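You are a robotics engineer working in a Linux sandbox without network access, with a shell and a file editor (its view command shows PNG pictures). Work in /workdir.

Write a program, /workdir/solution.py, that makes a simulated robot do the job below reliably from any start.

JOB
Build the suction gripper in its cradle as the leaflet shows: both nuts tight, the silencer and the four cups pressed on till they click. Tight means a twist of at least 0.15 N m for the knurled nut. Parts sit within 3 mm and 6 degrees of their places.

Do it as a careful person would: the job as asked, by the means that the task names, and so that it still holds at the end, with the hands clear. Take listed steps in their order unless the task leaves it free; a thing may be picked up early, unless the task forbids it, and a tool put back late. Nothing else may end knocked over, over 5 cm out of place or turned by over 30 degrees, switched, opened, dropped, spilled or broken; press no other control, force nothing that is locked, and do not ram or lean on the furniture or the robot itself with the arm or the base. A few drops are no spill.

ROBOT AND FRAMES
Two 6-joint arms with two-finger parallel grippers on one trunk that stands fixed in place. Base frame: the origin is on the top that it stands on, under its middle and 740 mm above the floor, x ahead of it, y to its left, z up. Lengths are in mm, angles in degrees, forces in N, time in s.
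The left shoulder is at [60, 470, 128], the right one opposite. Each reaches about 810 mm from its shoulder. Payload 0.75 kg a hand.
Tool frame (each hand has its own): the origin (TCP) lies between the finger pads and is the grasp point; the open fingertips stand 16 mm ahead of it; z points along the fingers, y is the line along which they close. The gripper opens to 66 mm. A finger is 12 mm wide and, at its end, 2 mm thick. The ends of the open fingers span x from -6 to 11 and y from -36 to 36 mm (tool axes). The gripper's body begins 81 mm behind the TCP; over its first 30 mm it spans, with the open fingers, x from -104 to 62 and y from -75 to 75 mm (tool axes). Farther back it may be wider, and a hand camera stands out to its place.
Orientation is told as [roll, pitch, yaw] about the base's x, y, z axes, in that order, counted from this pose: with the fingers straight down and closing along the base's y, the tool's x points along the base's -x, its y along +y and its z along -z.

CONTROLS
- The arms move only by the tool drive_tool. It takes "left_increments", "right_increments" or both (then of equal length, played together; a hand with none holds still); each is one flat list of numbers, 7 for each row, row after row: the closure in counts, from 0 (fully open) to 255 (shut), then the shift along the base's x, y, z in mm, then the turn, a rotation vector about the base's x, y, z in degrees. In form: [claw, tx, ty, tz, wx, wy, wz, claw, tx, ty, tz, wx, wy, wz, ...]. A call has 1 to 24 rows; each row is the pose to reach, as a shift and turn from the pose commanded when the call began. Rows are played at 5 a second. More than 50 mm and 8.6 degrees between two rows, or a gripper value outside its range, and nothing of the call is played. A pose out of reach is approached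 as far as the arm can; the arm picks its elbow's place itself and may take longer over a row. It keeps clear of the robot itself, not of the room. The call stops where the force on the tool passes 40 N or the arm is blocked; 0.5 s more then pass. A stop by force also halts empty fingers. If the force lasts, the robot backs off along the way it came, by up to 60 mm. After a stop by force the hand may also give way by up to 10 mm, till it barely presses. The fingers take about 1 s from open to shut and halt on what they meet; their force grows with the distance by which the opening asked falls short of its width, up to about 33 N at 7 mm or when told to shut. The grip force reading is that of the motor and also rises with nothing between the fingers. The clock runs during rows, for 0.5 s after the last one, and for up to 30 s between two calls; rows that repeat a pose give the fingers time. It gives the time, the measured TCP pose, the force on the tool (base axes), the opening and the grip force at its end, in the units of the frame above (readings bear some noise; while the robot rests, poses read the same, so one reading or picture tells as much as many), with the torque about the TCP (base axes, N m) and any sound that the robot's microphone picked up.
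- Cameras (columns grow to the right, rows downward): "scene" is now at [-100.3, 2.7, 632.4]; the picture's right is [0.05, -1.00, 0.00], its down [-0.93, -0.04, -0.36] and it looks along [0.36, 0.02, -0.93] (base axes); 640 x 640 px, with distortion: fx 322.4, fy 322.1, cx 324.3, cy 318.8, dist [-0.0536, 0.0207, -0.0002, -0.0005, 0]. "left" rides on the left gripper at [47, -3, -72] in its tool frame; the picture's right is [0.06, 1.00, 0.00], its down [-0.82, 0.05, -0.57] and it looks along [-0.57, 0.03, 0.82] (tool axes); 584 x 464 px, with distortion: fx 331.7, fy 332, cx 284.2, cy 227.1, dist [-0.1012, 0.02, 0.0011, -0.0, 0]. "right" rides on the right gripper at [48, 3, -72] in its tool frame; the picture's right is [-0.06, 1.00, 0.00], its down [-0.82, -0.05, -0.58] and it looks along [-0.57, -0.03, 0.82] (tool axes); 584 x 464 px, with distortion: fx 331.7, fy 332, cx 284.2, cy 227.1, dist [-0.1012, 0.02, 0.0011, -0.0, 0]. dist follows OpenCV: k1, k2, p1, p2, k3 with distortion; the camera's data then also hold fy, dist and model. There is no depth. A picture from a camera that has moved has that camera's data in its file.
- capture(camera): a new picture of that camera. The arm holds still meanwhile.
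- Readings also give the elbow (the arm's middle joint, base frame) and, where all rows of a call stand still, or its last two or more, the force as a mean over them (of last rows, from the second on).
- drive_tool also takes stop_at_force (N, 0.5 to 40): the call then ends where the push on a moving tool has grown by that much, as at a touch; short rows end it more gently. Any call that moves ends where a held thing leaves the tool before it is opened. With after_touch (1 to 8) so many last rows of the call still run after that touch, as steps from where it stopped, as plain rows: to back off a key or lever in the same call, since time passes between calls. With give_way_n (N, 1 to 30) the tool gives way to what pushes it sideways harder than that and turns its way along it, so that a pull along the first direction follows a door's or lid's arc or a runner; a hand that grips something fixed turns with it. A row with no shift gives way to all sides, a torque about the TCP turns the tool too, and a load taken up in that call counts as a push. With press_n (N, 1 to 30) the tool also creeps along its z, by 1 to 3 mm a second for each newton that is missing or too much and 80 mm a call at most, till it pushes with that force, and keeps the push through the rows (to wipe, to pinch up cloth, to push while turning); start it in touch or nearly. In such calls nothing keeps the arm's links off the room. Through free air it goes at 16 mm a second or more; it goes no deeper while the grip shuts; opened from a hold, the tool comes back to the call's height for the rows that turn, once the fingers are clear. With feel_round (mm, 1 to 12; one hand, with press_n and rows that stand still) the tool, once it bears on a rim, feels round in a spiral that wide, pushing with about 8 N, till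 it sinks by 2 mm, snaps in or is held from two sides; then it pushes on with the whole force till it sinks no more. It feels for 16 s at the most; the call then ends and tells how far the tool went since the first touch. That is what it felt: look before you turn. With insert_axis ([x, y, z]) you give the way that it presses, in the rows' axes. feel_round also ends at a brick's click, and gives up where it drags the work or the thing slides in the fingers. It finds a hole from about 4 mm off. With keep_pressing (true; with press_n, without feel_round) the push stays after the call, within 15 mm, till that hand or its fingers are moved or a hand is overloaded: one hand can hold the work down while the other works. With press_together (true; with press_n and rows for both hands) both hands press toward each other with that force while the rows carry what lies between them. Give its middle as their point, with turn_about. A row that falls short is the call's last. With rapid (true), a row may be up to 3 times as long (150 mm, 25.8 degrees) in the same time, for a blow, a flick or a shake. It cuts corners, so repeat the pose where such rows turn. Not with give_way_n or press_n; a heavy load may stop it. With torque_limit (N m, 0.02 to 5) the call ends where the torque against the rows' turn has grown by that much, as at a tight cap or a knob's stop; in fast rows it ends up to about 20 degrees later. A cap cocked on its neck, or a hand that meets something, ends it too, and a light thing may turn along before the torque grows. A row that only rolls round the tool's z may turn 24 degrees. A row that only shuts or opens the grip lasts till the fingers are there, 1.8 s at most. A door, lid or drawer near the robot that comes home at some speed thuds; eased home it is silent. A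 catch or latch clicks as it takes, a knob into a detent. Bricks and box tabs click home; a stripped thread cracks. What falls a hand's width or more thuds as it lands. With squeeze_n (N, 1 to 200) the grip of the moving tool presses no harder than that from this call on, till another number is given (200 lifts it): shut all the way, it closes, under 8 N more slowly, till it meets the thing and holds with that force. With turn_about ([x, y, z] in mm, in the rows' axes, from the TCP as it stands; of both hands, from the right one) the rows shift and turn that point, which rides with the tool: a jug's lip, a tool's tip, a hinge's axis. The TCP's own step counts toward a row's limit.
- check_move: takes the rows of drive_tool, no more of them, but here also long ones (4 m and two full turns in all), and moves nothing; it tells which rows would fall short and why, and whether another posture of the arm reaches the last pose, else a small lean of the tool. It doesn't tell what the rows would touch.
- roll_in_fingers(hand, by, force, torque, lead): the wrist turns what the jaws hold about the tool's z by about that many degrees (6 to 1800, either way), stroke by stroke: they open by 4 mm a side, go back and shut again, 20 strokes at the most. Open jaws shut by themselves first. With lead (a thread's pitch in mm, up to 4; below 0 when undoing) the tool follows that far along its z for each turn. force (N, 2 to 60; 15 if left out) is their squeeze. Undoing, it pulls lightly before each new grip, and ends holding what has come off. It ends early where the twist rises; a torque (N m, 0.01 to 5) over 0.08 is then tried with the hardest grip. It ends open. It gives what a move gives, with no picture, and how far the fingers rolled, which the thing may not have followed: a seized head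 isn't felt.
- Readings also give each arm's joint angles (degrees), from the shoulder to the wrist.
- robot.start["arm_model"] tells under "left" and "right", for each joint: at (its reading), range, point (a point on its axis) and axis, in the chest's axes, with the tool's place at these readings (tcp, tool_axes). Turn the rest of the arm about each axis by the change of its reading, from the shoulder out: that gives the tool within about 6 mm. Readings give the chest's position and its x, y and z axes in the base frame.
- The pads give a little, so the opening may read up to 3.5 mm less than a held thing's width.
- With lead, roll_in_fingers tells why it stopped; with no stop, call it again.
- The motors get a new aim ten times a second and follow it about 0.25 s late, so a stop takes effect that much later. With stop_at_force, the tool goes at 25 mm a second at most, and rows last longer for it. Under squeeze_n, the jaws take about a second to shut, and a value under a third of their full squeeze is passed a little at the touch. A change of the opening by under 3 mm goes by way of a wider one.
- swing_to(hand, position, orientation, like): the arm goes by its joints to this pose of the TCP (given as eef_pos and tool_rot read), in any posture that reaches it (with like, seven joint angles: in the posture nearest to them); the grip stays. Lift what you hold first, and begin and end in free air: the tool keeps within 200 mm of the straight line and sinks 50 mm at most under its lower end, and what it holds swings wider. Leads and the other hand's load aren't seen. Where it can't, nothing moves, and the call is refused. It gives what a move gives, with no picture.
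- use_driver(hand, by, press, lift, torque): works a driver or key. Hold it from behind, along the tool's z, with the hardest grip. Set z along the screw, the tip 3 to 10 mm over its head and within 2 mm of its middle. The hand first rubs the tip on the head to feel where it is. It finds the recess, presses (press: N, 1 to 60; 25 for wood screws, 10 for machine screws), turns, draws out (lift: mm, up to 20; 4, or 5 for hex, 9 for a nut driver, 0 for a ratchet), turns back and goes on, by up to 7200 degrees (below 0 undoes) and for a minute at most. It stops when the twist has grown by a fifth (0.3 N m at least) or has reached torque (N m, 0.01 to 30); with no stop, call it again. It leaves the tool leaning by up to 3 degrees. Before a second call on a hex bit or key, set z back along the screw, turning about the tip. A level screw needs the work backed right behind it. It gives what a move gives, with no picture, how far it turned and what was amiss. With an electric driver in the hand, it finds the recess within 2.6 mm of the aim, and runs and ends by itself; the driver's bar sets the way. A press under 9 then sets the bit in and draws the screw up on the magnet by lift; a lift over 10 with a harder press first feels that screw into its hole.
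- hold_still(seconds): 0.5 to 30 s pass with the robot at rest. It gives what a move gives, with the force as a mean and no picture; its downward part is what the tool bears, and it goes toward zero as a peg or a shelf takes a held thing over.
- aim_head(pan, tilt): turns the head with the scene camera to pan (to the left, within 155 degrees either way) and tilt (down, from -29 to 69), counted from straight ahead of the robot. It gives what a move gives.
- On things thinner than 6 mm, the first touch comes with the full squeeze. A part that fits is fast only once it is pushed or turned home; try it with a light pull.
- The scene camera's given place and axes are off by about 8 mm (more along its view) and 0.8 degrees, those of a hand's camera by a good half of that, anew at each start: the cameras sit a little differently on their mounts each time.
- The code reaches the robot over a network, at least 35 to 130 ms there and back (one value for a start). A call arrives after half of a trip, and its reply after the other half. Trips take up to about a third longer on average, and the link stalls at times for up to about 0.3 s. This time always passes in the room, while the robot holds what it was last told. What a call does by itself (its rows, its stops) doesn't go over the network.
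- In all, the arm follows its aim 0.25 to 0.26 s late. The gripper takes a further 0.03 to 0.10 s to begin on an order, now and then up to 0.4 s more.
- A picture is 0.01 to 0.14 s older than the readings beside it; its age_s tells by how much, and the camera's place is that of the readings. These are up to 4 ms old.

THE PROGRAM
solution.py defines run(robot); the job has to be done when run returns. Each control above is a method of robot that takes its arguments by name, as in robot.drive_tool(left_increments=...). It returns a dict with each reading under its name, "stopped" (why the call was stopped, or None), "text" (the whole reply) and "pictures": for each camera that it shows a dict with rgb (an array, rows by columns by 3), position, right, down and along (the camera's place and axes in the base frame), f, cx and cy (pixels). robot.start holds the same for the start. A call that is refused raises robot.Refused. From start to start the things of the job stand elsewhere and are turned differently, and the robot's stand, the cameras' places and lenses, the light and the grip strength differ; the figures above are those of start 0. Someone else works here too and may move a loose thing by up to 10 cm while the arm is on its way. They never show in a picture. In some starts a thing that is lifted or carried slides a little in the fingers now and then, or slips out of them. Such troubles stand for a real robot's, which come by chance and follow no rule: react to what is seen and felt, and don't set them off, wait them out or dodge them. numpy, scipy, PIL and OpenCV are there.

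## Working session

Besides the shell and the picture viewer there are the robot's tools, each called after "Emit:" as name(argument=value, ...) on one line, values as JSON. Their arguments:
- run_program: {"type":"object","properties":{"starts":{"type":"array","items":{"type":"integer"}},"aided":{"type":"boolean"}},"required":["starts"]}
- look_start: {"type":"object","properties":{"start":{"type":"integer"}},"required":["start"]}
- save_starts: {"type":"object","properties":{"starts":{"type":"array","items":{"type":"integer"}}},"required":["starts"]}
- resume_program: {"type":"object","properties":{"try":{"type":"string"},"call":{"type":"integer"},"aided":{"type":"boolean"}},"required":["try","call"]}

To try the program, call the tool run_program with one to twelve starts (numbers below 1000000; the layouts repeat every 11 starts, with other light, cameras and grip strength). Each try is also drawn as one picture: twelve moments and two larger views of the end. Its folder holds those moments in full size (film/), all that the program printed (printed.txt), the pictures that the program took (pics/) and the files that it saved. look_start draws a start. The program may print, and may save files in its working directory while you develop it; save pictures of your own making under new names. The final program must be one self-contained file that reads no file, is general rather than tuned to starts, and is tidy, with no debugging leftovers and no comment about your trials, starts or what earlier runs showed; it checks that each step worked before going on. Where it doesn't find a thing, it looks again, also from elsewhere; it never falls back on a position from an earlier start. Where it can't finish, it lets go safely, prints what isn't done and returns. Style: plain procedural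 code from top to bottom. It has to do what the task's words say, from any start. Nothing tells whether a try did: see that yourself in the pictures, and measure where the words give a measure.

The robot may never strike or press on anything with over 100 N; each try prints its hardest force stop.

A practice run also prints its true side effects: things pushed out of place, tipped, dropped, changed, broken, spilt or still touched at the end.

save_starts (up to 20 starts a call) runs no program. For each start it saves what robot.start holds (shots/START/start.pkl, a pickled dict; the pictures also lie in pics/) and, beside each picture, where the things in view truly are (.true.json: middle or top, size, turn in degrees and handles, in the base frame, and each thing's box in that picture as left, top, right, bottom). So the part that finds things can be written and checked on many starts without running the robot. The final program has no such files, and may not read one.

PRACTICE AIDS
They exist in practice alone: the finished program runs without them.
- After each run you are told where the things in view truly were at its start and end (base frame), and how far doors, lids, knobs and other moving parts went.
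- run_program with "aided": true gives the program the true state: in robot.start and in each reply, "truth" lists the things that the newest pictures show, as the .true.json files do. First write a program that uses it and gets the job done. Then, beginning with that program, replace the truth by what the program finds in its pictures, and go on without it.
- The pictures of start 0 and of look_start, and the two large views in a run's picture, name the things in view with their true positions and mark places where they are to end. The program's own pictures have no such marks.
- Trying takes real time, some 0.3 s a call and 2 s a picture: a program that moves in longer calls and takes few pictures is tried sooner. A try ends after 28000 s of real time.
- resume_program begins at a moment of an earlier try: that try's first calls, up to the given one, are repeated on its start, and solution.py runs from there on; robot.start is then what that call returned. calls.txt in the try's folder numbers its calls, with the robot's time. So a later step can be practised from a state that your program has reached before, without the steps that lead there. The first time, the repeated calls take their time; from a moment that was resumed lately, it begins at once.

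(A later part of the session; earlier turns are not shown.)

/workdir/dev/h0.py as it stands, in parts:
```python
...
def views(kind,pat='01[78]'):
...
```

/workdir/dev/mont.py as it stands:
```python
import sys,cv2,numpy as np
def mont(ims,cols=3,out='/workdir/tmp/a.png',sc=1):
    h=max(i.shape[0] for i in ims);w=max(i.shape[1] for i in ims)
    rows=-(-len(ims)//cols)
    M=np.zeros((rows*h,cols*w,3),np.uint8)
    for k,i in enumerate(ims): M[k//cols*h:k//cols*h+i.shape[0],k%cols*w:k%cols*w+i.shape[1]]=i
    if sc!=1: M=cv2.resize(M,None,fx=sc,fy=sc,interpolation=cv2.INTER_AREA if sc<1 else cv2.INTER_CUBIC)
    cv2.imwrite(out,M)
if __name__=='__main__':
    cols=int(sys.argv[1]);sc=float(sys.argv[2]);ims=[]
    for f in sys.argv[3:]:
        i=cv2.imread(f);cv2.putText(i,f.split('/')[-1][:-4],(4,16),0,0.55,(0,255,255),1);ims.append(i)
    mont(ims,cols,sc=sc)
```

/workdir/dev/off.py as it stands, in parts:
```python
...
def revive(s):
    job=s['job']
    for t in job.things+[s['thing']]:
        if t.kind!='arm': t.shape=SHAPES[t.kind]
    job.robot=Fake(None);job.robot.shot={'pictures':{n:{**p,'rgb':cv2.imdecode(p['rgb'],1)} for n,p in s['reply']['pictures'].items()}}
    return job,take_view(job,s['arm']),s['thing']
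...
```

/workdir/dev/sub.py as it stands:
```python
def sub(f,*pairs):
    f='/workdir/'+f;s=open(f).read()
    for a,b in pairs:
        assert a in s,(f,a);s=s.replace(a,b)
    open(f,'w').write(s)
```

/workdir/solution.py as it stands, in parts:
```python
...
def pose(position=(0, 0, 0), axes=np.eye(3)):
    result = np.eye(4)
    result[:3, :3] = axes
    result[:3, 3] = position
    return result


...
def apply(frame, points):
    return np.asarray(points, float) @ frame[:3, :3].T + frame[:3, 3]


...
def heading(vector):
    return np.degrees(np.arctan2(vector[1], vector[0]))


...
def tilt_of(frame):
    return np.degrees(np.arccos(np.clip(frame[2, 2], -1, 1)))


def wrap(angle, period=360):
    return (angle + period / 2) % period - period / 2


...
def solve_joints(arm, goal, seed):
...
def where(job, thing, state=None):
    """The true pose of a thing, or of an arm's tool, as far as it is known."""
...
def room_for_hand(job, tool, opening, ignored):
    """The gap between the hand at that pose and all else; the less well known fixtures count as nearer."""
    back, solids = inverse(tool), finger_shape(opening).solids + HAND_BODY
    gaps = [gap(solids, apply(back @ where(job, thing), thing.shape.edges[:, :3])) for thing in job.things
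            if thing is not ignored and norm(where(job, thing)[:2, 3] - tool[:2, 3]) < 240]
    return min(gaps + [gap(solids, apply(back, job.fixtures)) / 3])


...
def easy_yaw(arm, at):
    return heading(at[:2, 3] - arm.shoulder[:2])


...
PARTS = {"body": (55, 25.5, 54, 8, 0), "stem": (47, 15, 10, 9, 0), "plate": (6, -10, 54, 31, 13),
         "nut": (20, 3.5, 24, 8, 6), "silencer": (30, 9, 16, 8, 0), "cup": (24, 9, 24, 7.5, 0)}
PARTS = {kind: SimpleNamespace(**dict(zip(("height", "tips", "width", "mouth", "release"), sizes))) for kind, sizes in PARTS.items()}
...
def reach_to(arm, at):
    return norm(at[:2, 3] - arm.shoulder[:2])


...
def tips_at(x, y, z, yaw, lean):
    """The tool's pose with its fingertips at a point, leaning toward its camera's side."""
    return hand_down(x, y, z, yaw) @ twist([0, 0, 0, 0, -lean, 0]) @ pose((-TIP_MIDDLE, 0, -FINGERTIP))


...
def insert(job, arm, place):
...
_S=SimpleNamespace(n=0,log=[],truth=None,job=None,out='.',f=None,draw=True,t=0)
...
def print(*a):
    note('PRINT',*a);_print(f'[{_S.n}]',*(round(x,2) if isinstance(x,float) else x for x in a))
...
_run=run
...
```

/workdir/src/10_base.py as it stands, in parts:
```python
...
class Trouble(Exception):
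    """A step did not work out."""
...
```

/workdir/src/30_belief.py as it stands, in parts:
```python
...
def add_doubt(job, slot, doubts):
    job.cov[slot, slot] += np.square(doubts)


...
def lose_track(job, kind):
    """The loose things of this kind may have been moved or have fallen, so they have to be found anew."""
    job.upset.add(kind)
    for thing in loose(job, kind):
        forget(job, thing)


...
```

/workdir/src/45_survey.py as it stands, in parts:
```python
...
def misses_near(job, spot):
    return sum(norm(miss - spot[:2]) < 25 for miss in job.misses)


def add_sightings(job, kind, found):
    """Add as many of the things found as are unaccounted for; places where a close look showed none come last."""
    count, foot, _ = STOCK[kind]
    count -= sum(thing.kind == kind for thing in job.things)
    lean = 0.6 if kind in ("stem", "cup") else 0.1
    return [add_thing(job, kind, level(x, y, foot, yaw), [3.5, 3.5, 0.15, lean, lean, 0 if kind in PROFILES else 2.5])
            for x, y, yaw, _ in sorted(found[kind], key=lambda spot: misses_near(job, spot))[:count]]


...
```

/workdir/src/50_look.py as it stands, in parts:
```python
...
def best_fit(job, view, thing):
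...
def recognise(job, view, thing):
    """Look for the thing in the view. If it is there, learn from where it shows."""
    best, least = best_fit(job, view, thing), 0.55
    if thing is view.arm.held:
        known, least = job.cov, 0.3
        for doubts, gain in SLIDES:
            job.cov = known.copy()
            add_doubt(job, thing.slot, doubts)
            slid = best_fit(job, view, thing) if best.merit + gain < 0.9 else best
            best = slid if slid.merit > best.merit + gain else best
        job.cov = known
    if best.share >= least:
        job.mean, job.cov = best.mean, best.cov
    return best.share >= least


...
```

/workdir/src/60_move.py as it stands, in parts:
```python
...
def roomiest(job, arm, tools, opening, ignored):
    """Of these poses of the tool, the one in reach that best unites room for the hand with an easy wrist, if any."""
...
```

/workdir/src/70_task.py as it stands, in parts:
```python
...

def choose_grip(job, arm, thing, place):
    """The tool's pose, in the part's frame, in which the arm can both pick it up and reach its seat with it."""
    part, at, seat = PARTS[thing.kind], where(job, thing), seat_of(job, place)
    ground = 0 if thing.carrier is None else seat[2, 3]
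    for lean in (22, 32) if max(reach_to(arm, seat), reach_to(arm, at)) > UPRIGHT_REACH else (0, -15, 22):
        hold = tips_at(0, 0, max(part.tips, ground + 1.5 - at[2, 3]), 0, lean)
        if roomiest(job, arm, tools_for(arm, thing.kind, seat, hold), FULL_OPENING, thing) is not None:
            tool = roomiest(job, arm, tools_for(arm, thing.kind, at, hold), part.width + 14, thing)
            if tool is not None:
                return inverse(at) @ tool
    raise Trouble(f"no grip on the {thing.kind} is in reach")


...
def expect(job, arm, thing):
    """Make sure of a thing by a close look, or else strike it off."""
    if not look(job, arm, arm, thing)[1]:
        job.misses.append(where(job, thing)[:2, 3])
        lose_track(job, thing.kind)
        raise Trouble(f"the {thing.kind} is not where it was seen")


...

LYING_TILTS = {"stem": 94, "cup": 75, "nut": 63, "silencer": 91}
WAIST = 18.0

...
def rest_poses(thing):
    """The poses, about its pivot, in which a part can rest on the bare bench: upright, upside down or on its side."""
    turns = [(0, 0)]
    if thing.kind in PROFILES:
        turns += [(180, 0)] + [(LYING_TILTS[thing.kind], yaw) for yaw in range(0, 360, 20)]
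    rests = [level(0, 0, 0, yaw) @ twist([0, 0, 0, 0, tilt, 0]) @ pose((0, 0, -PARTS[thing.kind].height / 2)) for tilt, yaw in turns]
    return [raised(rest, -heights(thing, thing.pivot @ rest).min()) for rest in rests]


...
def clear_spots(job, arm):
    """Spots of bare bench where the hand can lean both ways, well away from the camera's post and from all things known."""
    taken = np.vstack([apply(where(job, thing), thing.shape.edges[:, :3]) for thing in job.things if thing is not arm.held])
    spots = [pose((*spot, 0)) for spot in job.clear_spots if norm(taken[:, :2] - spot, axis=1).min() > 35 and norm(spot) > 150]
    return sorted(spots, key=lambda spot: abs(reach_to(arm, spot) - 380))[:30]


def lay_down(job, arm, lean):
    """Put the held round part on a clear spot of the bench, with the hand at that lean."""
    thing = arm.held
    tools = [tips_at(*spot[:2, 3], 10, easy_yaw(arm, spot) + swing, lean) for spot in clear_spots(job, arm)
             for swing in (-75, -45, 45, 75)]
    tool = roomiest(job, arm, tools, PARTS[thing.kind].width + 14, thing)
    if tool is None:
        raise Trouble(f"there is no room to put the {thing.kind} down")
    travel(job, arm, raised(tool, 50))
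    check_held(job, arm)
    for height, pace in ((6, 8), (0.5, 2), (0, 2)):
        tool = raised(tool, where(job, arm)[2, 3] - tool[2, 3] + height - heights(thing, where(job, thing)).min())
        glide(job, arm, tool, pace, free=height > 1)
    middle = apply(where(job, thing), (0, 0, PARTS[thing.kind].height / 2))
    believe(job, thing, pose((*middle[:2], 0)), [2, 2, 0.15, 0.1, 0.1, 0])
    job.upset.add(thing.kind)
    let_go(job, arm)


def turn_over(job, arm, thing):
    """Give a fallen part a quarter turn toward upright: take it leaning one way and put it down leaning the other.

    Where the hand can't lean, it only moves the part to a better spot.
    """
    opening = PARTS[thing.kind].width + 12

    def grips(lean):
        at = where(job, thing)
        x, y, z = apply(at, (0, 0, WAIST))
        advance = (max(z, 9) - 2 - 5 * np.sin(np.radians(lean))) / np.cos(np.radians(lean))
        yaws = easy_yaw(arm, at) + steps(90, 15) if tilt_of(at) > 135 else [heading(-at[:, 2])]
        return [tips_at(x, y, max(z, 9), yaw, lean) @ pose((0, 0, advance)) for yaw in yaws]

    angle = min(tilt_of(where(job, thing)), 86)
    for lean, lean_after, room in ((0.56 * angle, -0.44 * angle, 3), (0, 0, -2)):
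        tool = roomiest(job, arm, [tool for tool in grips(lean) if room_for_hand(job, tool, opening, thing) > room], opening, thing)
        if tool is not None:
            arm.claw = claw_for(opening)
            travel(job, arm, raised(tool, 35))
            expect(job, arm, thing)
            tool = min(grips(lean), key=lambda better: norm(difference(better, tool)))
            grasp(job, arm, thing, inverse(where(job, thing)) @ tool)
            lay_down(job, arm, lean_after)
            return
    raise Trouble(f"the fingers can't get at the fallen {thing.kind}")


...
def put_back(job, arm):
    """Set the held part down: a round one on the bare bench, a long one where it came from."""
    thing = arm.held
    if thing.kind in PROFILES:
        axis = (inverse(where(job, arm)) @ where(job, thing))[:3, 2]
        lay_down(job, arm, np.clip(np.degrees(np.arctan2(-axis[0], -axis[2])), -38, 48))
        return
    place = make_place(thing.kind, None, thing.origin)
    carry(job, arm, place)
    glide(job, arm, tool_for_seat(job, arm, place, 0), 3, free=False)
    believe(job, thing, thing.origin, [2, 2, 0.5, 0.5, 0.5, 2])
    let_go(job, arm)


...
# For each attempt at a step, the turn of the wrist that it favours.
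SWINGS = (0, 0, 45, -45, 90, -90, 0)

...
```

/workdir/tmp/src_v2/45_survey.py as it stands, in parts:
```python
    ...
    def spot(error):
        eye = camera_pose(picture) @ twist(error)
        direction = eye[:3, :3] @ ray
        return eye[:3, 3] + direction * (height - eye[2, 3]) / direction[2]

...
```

```bash
cd /workdir && cat > dev/hook.py <<'P'
# hook(run, name, fn): replays a logged try with the module's function wrapped by fn(S, *args)
import sys,pickle,importlib.util,cv2
def hook(run,**hooks):
    d=f'/workdir/runs/{run}'
    sp=importlib.util.spec_from_file_location('S',d+'/solution.py');S=importlib.util.module_from_spec(sp);sp.loader.exec_module(S)
    start,log=pickle.load(open(d+'/log.pkl','rb'))
    class End(BaseException): pass
    class R:
        class Refused(Exception): pass
        i=0
        def __getattr__(s,name):
            def f(**k):
                if s.i>=len(log) or log[s.i][0]!=name: raise End()
                o=log[s.i][2];s.i+=1
                if isinstance(o,str): raise s.Refused(o)
                return {**o,'pictures':{n:{**p,'rgb':cv2.imdecode(p['rgb'],1)} for n,p in o['pictures'].items()}}
            return f
    r=R();r.start=start;S.R=r;S.End=End
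    for name,fn in hooks.items():
        def w(*a,_o=getattr(S,name),_f=fn,**k):
            _f(S,*a,**k);return _o(*a,**k)
        setattr(S,name,w)
    S._S.out='/workdir/tmp/dry';S.note=lambda *a:0;S.print=lambda *a:0
    if 'recognise' not in hooks: S.recognise=S._recognise
    try: S._run(r)
    except End: pass
P
cat > tmp/a.py <<'P'
import sys;sys.path.insert(0,'dev')
from hook import *
import numpy as np
def f(S,job,arm,thing):
    at=S.where(job,thing);x,y,z=S.apply(at,(0,0,18));op=S.PARTS[thing.kind].width+12
    angle=min(S.tilt_of(at),86);yaw=S.heading(-at[:,2]);o=[]
    if S.tilt_of(at)>135: return
    for lean in (.56*angle,0):
        adv=(max(z,9)-2-5*np.sin(np.radians(lean)))/np.cos(np.radians(lean))
        t=S.tips_at(x,y,max(z,9),yaw,lean)@S.pose((0,0,adv))
        sw=S.easy_yaw(arm,t)
        try: j=S.solve_joints(arm,t,[-arm.sign*sw,10,110,0,60,arm.sign*S.wrap(yaw-sw)]).round()
        except Exception: j=None
        o.append((round(lean),round(S.room_for_hand(job,t,op,thing),1),j))
    print(S.R.i,thing.kind,round(x),round(y),'reach',round(S.reach_to(arm,at)),'swing',round(S.wrap(yaw-sw)),*o)
    f.lim=arm.limits
for r in ('022_start8','022_start2'): hook(r,turn_over=f)
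print(f.lim.T)
P
python3 tmp/a.py 2>&1 | sed 's/array//g; s/np.float64//g; s/  */ /g'
```

```text
68 stem 160 -230 reach 253 swing -115 (48, (-6.8), ([ 90., 22., 119., -30., 81., 155.])) (0, (0.5), ([ 67., -2., 138., 0., 45., 115.]))
96 stem 302 -220 reach 361 swing -44 (48, (13.3), ([ 70., 10., 140., -82., 45., 138.])) (0, (13.8), ([ 45., 12., 118., 0., 50., 44.]))
189 cup 346 -278 reach 358 swing -42 (42, (-6.9), ([ 54., 7., 140., -75., 38., 127.])) (0, (26.8), ([ 34., 11., 119., 0., 50., 42.]))
216 cup 339 -282 reach 349 swing -44 (42, (-10.4), ([ 56., 6., 140., -74., 39., 128.])) (0, (22.0), ([ 34., 10., 120., 0., 49., 44.]))
245 cup 339 -280 reach 350 swing -44 (42, (-10.0), ([ 56., 7., 140., -74., 39., 128.])) (0, (22.6), ([ 34., 10., 120., 0., 50., 44.]))
273 cup 341 -280 reach 352 swing -43 (42, (-9.3), ([ 55., 7., 140., -74., 39., 128.])) (0, (23.5), ([ 34., 11., 120., 0., 50., 43.]))
59 stem 80 195 reach 294 swing -4 (48, (-5.3), ([ 81., -8., 168., -14., -28., 6.])) (0, (1.3), ([ 86., 1., 133., -0., 46., -4.]))
87 stem 0 177 reach 312 swing 44 (48, (-3.9), ([131., 5., 149., -81., 46., 144.])) (0, (7.3), ([101., 4., 129., 0., 47., 44.]))
114 stem -1 179 reach 310 swing 46 (48, (-3.5), ([132., 5., 148., -79., 47., 144.])) (0, (7.2), ([101., 4., 129., 0., 47., 45.]))
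142 stem -1 178 reach 312 swing 44 (48, (-3.9), ([132., 5., 149., -81., 47., 144.])) (0, (7.3), ([101., 4., 129., 0., 47., 44.]))
184 cup 149 122 reach 349 swing -127 (42, (-7.8), ([ 62., 33., 93., 25., 89., -150.])) (0, (-5.6), ([ 76., 13., 116., -0., 51., -127.]))
278 nut 285 237 reach 333 swing -54 (35, (-7.9), ([ 26., 6., 136., 56., 42., -119.])) (0, (-2.0), ([ 47., 8., 123., -0., 49., -54.]))
313 silencer 47 266 reach 219 swing -37 (48, (-5.4), ([ 45., -8., 167., 76., 50., -153.])) (0, (16.0), ([ 94., -11., 147., -0., 44., -37.]))
345 silencer 199 142 reach 369 swing -46 (48, (-1.1), ([ 43., 12., 138., 80., 45., -137.])) (0, (12.6), ([ 67., 13., 116., -0., 51., -46.]))
[[-175. -104. 2. -175. -105. -175.]
 [ 175. 70. 178. 175. 126. 175.]]
```

```bash
cd /workdir && cat dev/off.py; cat > tmp/a.py <<'P'
exec(open('/workdir/dev/h0.py').read())
rng=np.random.default_rng(0)
for kind in ('silencer','nut','cup','stem'):
    V=[s for s in views(kind) if s['group']=='loose']
    V=[V[i] for i in rng.permutation(len(V))[:70]]
    pos=[];neg=[];negt=[]
    for s in V:
        job,view,th=revive(s)
        pos.append(best_fit(job,view,th).share)
        m=job.mean.copy();c=job.cov.copy();a=rng.uniform(0,7);d=rng.uniform(22,45)
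        job.mean=s['after'].copy();job.mean[th.slot[:2]]+=d*np.array([np.cos(a),np.sin(a)])
        negt.append(best_fit(job,view,th).share)
        add_doubt(job,th.slot,[4,4,0,0,0,0]);neg.append(best_fit(job,view,th).share);job.mean=m;job.cov=c
    print(kind,'pos',np.sort(pos)[:8],'wide',np.sort(neg)[-6:],'tight',np.sort(negt)[-6:])
P
time python3 tmp/a.py
```

```text
# offline helpers: load the sources, replay logged pictures
import pickle,json,sys,glob,time
sys.path.insert(0,'/workdir/dev')
from mont import mont
exec(compile(''.join(open(f).read() for f in sorted(glob.glob('/workdir/src/*.py'))),'/workdir/tmp/all.py','exec'))
open('/workdir/tmp/all.py','w').write(''.join(open(f).read() for f in sorted(glob.glob('/workdir/src/*.py'))))
np.set_printoptions(precision=2,suppress=True,linewidth=170)
class Fake:
    def __init__(s,start): s.start=start
    def capture(s,camera): return s.shot
def shots(run):
    L=pickle.load(open(f'/workdir/runs/{run}/log.pkl','rb'));out=[]
    for n,k,o in L:
        if 'left_eef_pos' in o: last=o
        if n.startswith('capture') and k['camera']!='scene': out.append((n[8:],k['camera'],last,o))
    return L[0][2],out
def setview(job,shot):
    tag,h,last,o=shot;take_readings(job,last);job.robot.shot=o;arm=job.arms[h=='right'];reset_unknowns(job,arm.noise_slot,READING_NOISE);return take_view(job,arm)
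def overlay(job,view,things,state=None,z=3,size=130,gam=.7):
    state=job.mean if state is None else state
    E=[visible_edges(job,view,t,state) for t in things]
    rgb=(255*(view.picture['rgb'][:,:,::-1]/255.)**gam).astype(np.uint8)
    P=np.vstack([e.pixels for e in E]);c=(P.min(0)+P.max(0))/2 if len(P) else np.array([292,200])
    need=np.ptp(P,axis=0).max()+30 if len(P) else 460
    z=min(z*size/max(need,size*.7),5);W=int(size*3);o=c-W/z/2
    im=cv2.warpAffine(rgb,np.array([[z,0,-o[0]*z],[0,z,-o[1]*z]]),(W,W),flags=cv2.INTER_CUBIC)
    for e in E:
        if not len(e.cues): continue
        off,cl=nearest_edges(view,e,2.)
        for p,a,b in zip((e.pixels-o)*z,off,cl): cv2.circle(im,tuple(np.rint(p*8).astype(int).tolist()),7,(0,255,0) if abs(a)<.9 and b>.2 else (255,0,255),-1,cv2.LINE_AA,3)
    return im
from replay import replay
def revive(s):
    job=s['job']
    for t in job.things+[s['thing']]:
        if t.kind!='arm': t.shape=SHAPES[t.kind]
    job.robot=Fake(None);job.robot.shot={'pictures':{n:{**p,'rgb':cv2.imdecode(p['rgb'],1)} for n,p in s['reply']['pictures'].items()}}
    return job,take_view(job,s['arm']),s['thing']
def fitshape(obs,make,p0,prior,rounds=3,names=None,reach0=4):
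    """obs: (job,view,thing,state). Fits shape parameters with a small free pose per view."""
    from scipy.spatial import cKDTree
    p=np.array(p0,float);prior=np.array(prior,float)*np.ones(len(p));states=[o[3].copy() for o in obs]
    for reach in np.geomspace(reach0,2,rounds):
        H=np.diag(1/prior**2);g=H@(p0-p);sh=make(p);shs=[make(p+.04*e) for e in np.eye(len(p))];ms=[];back=[]
        for (job,view,th,s0),st in zip(obs,states):
            th.shape=sh;e=visible_edges(job,view,th,st)
            if len(e.cues)<10: back.append(None);continue
            off,cl=nearest_edges(view,e,reach);A=[]
            for s in shs:
                th.shape=s;f=visible_edges(job,view,th,st);dd,ii=cKDTree(f.points).query(e.points)
                A.append(np.where(dd<.12,((f.pixels[ii]-e.pixels)*e.normals).sum(1)/.04,0))
            th.shape=sh;A=np.array(A).T;B=np.einsum('nc,nck->nk',e.normals,pixel_slopes(job,view,e,st))[:,th.slot]
            w=cl/(1+(off/(reach/3))**2)*2;P=np.diag(1/np.array([.4,.4,.15,.2,.2,.4] if th.carrier is None else [.4,.4,.25,.6,.8,.4])**2)
            Hb=B.T*w@B+P;gb=B.T*w@off+P@(s0-st)[th.slot];C=A.T*w@B
            H+=A.T*w@A-C@np.linalg.solve(Hb,C.T);g+=A.T*w@off-C@np.linalg.solve(Hb,gb);back.append((Hb,gb,C));ms.append(np.mean((abs(off)<.7)&(cl>.2)))
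        d=np.linalg.solve(H,g);p+=d
        for o,st,b in zip(obs,states,back):
            if b: st[o[2].slot]+=np.linalg.solve(b[0],b[1]-b[2].T@d)
        print(p,'met',np.mean(ms).round(2))
    print('sd',np.sqrt(np.diag(inverse(H))));sh=make(p)
    for o in obs: o[2].shape=sh
    return p,[overlay(o[0],o[1],[o[2]],st) for o,st in zip(obs,states)]
silencer pos [0.65 0.65 0.67 0.67 0.68 0.69 0.69 0.69] wide [0.22 0.24 0.27 0.3  0.37 0.86] tight [0.12 0.13 0.15 0.16 0.17 0.19]
nut pos [0.61 0.69 0.74 0.75 0.76 0.77 0.78 0.79] wide [0.31 0.31 0.35 0.81 0.84 0.87] tight [0.17 0.17 0.18 0.2  0.24 0.33]
cup pos [0.8  0.82 0.83 0.85 0.85 0.87 0.87 0.87] wide [0.48 0.57 0.76 0.89 0.94 0.94] tight [0.02 0.02 0.03 0.04 0.06 0.48]
stem pos [0.69 0.7  0.7  0.7  0.71 0.71 0.71 0.72] wide [0.24 0.25 0.69 0.87 0.89 0.9 ] tight [0.04 0.15 0.17 0.23 0.66 0.88]
real	2m28.819s
user	4m42.907s
sys	0m1.757s
```

```bash
cd /workdir && PYTHONPATH=dev python3 - <<'P'
from sub import sub
sub('src/50_look.py',("best_fit(job, view, thing), 0.55","best_fit(job, view, thing), 0.42"),("job.cov, 0.3\n","job.cov, 0.25\n"),
("    if best.share >= least:\n","    if best.merit >= least:\n"),("return best.share >= least","return best.merit >= least"))
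sub('src/45_survey.py',("places where a close look showed none come last","a place where a close look showed none counts for less"),
("key=lambda spot: misses_near(job, spot))","key=lambda spot: -spot[3] * 0.6 ** misses_near(job, spot))"))
sub('src/70_task.py',
('''def choose_grip(job''','''def strike_off(job, thing):
    job.misses.append(where(job, thing)[:2, 3])
    lose_track(job, thing.kind)


def choose_grip(job'''),
('''    raise Trouble(f"no grip on''','''    strike_off(job, thing)
    raise Trouble(f"no grip on'''),
('''        job.misses.append(where(job, thing)[:2, 3])
        lose_track(job, thing.kind)
''','''        strike_off(job, thing)
'''),
('''{"stem": 94, "cup": 75, "nut": 63, "silencer": 91}
WAIST = 18.0''','''{"stem": [94], "cup": [77], "nut": [63, 90], "silencer": [91]}
WAIST = 18.0
# How far the hand can lean toward its camera's side, and away from it, and stay clear of the bench.
LEANS = np.array([48.0, -38.0])'''),
("[(LYING_TILTS[thing.kind], yaw) for yaw in range(0, 360, 20)]","list(product(LYING_TILTS[thing.kind], range(0, 360, 20)))"),
("380))[:30]","380))[:60]"),
('''    """Put the held round part on a clear spot of the bench, with the hand at that lean."""
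    thing = arm.held
    tools = [tips_at(*spot[:2, 3], 10, easy_yaw(arm, spot) + swing, lean) for spot in clear_spots(job, arm)
             for swing in (-75, -45, 45, 75)]
    tool = roomiest(job, arm, tools, PARTS[thing.kind].width + 14, thing)
''','''    """Put the held round part down with the hand at that lean, where there is room to take it again at full lean."""
    thing, opening = arm.held, PARTS[arm.held.kind].width + 14
    stances = [(*spot[:2, 3], 10, easy_yaw(arm, spot) + swing) for spot in clear_spots(job, arm) for swing in (-75, -45, 45, 75)]
    stances.sort(key=lambda stance: -min(room_for_hand(job, tips_at(*stance, LEANS[0]), opening, thing), 12))
    tool = roomiest(job, arm, [tips_at(*stance, lean) for stance in stances[:20]], opening, thing)
'''),
('''if tilt_of(at) > 135 else [heading(-at[:, 2])]
''','''if tilt_of(at) > 135 else heading(-at[:, 2]) + np.array([0] if lean else [0, 180])
'''),
('''    angle = min(tilt_of(where(job, thing)), 86)
    for lean, lean_after, room in ((0.56 * angle, -0.44 * angle, 3), (0, 0, -2)):''','''    leans = LEANS * min(tilt_of(where(job, thing)) / np.ptp(LEANS), 1)
    for lean, lean_after, room in ((*leans, 3), (0, 0, -4)):'''),
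("    opening = PARTS[thing.kind].width + 12\n\n    def grips","    opening = PARTS[thing.kind].width + 9\n\n    def grips"),
("-38, 48))","*LEANS[::-1]))"),
("def add_sightings","def add_sightings") if 0 else ("SWINGS = ","SWINGS = "))
P
dev/mk.sh && python3 dev/dry.py "[0]" && echo BUILD OK
```

```text
[256] Setback: the nut is not down on its seat
[284] Setback: the nut is not down on its seat
[312] Setback: the nut is not down on its seat
[385] Setback: the nut is not down on its seat
[413] Setback: the nut is not down on its seat
[441] Setback: the nut is not down on its seat
[465] Setback: the nut is not down on its seat
[470] Not done: 1 x nut not fitted.
[470] Not done: 1 x silencer not fitted.
[470] Not done: 4 x cup not fitted.
calls 470 robot s 0.0 real s 14
BUILD OK
```

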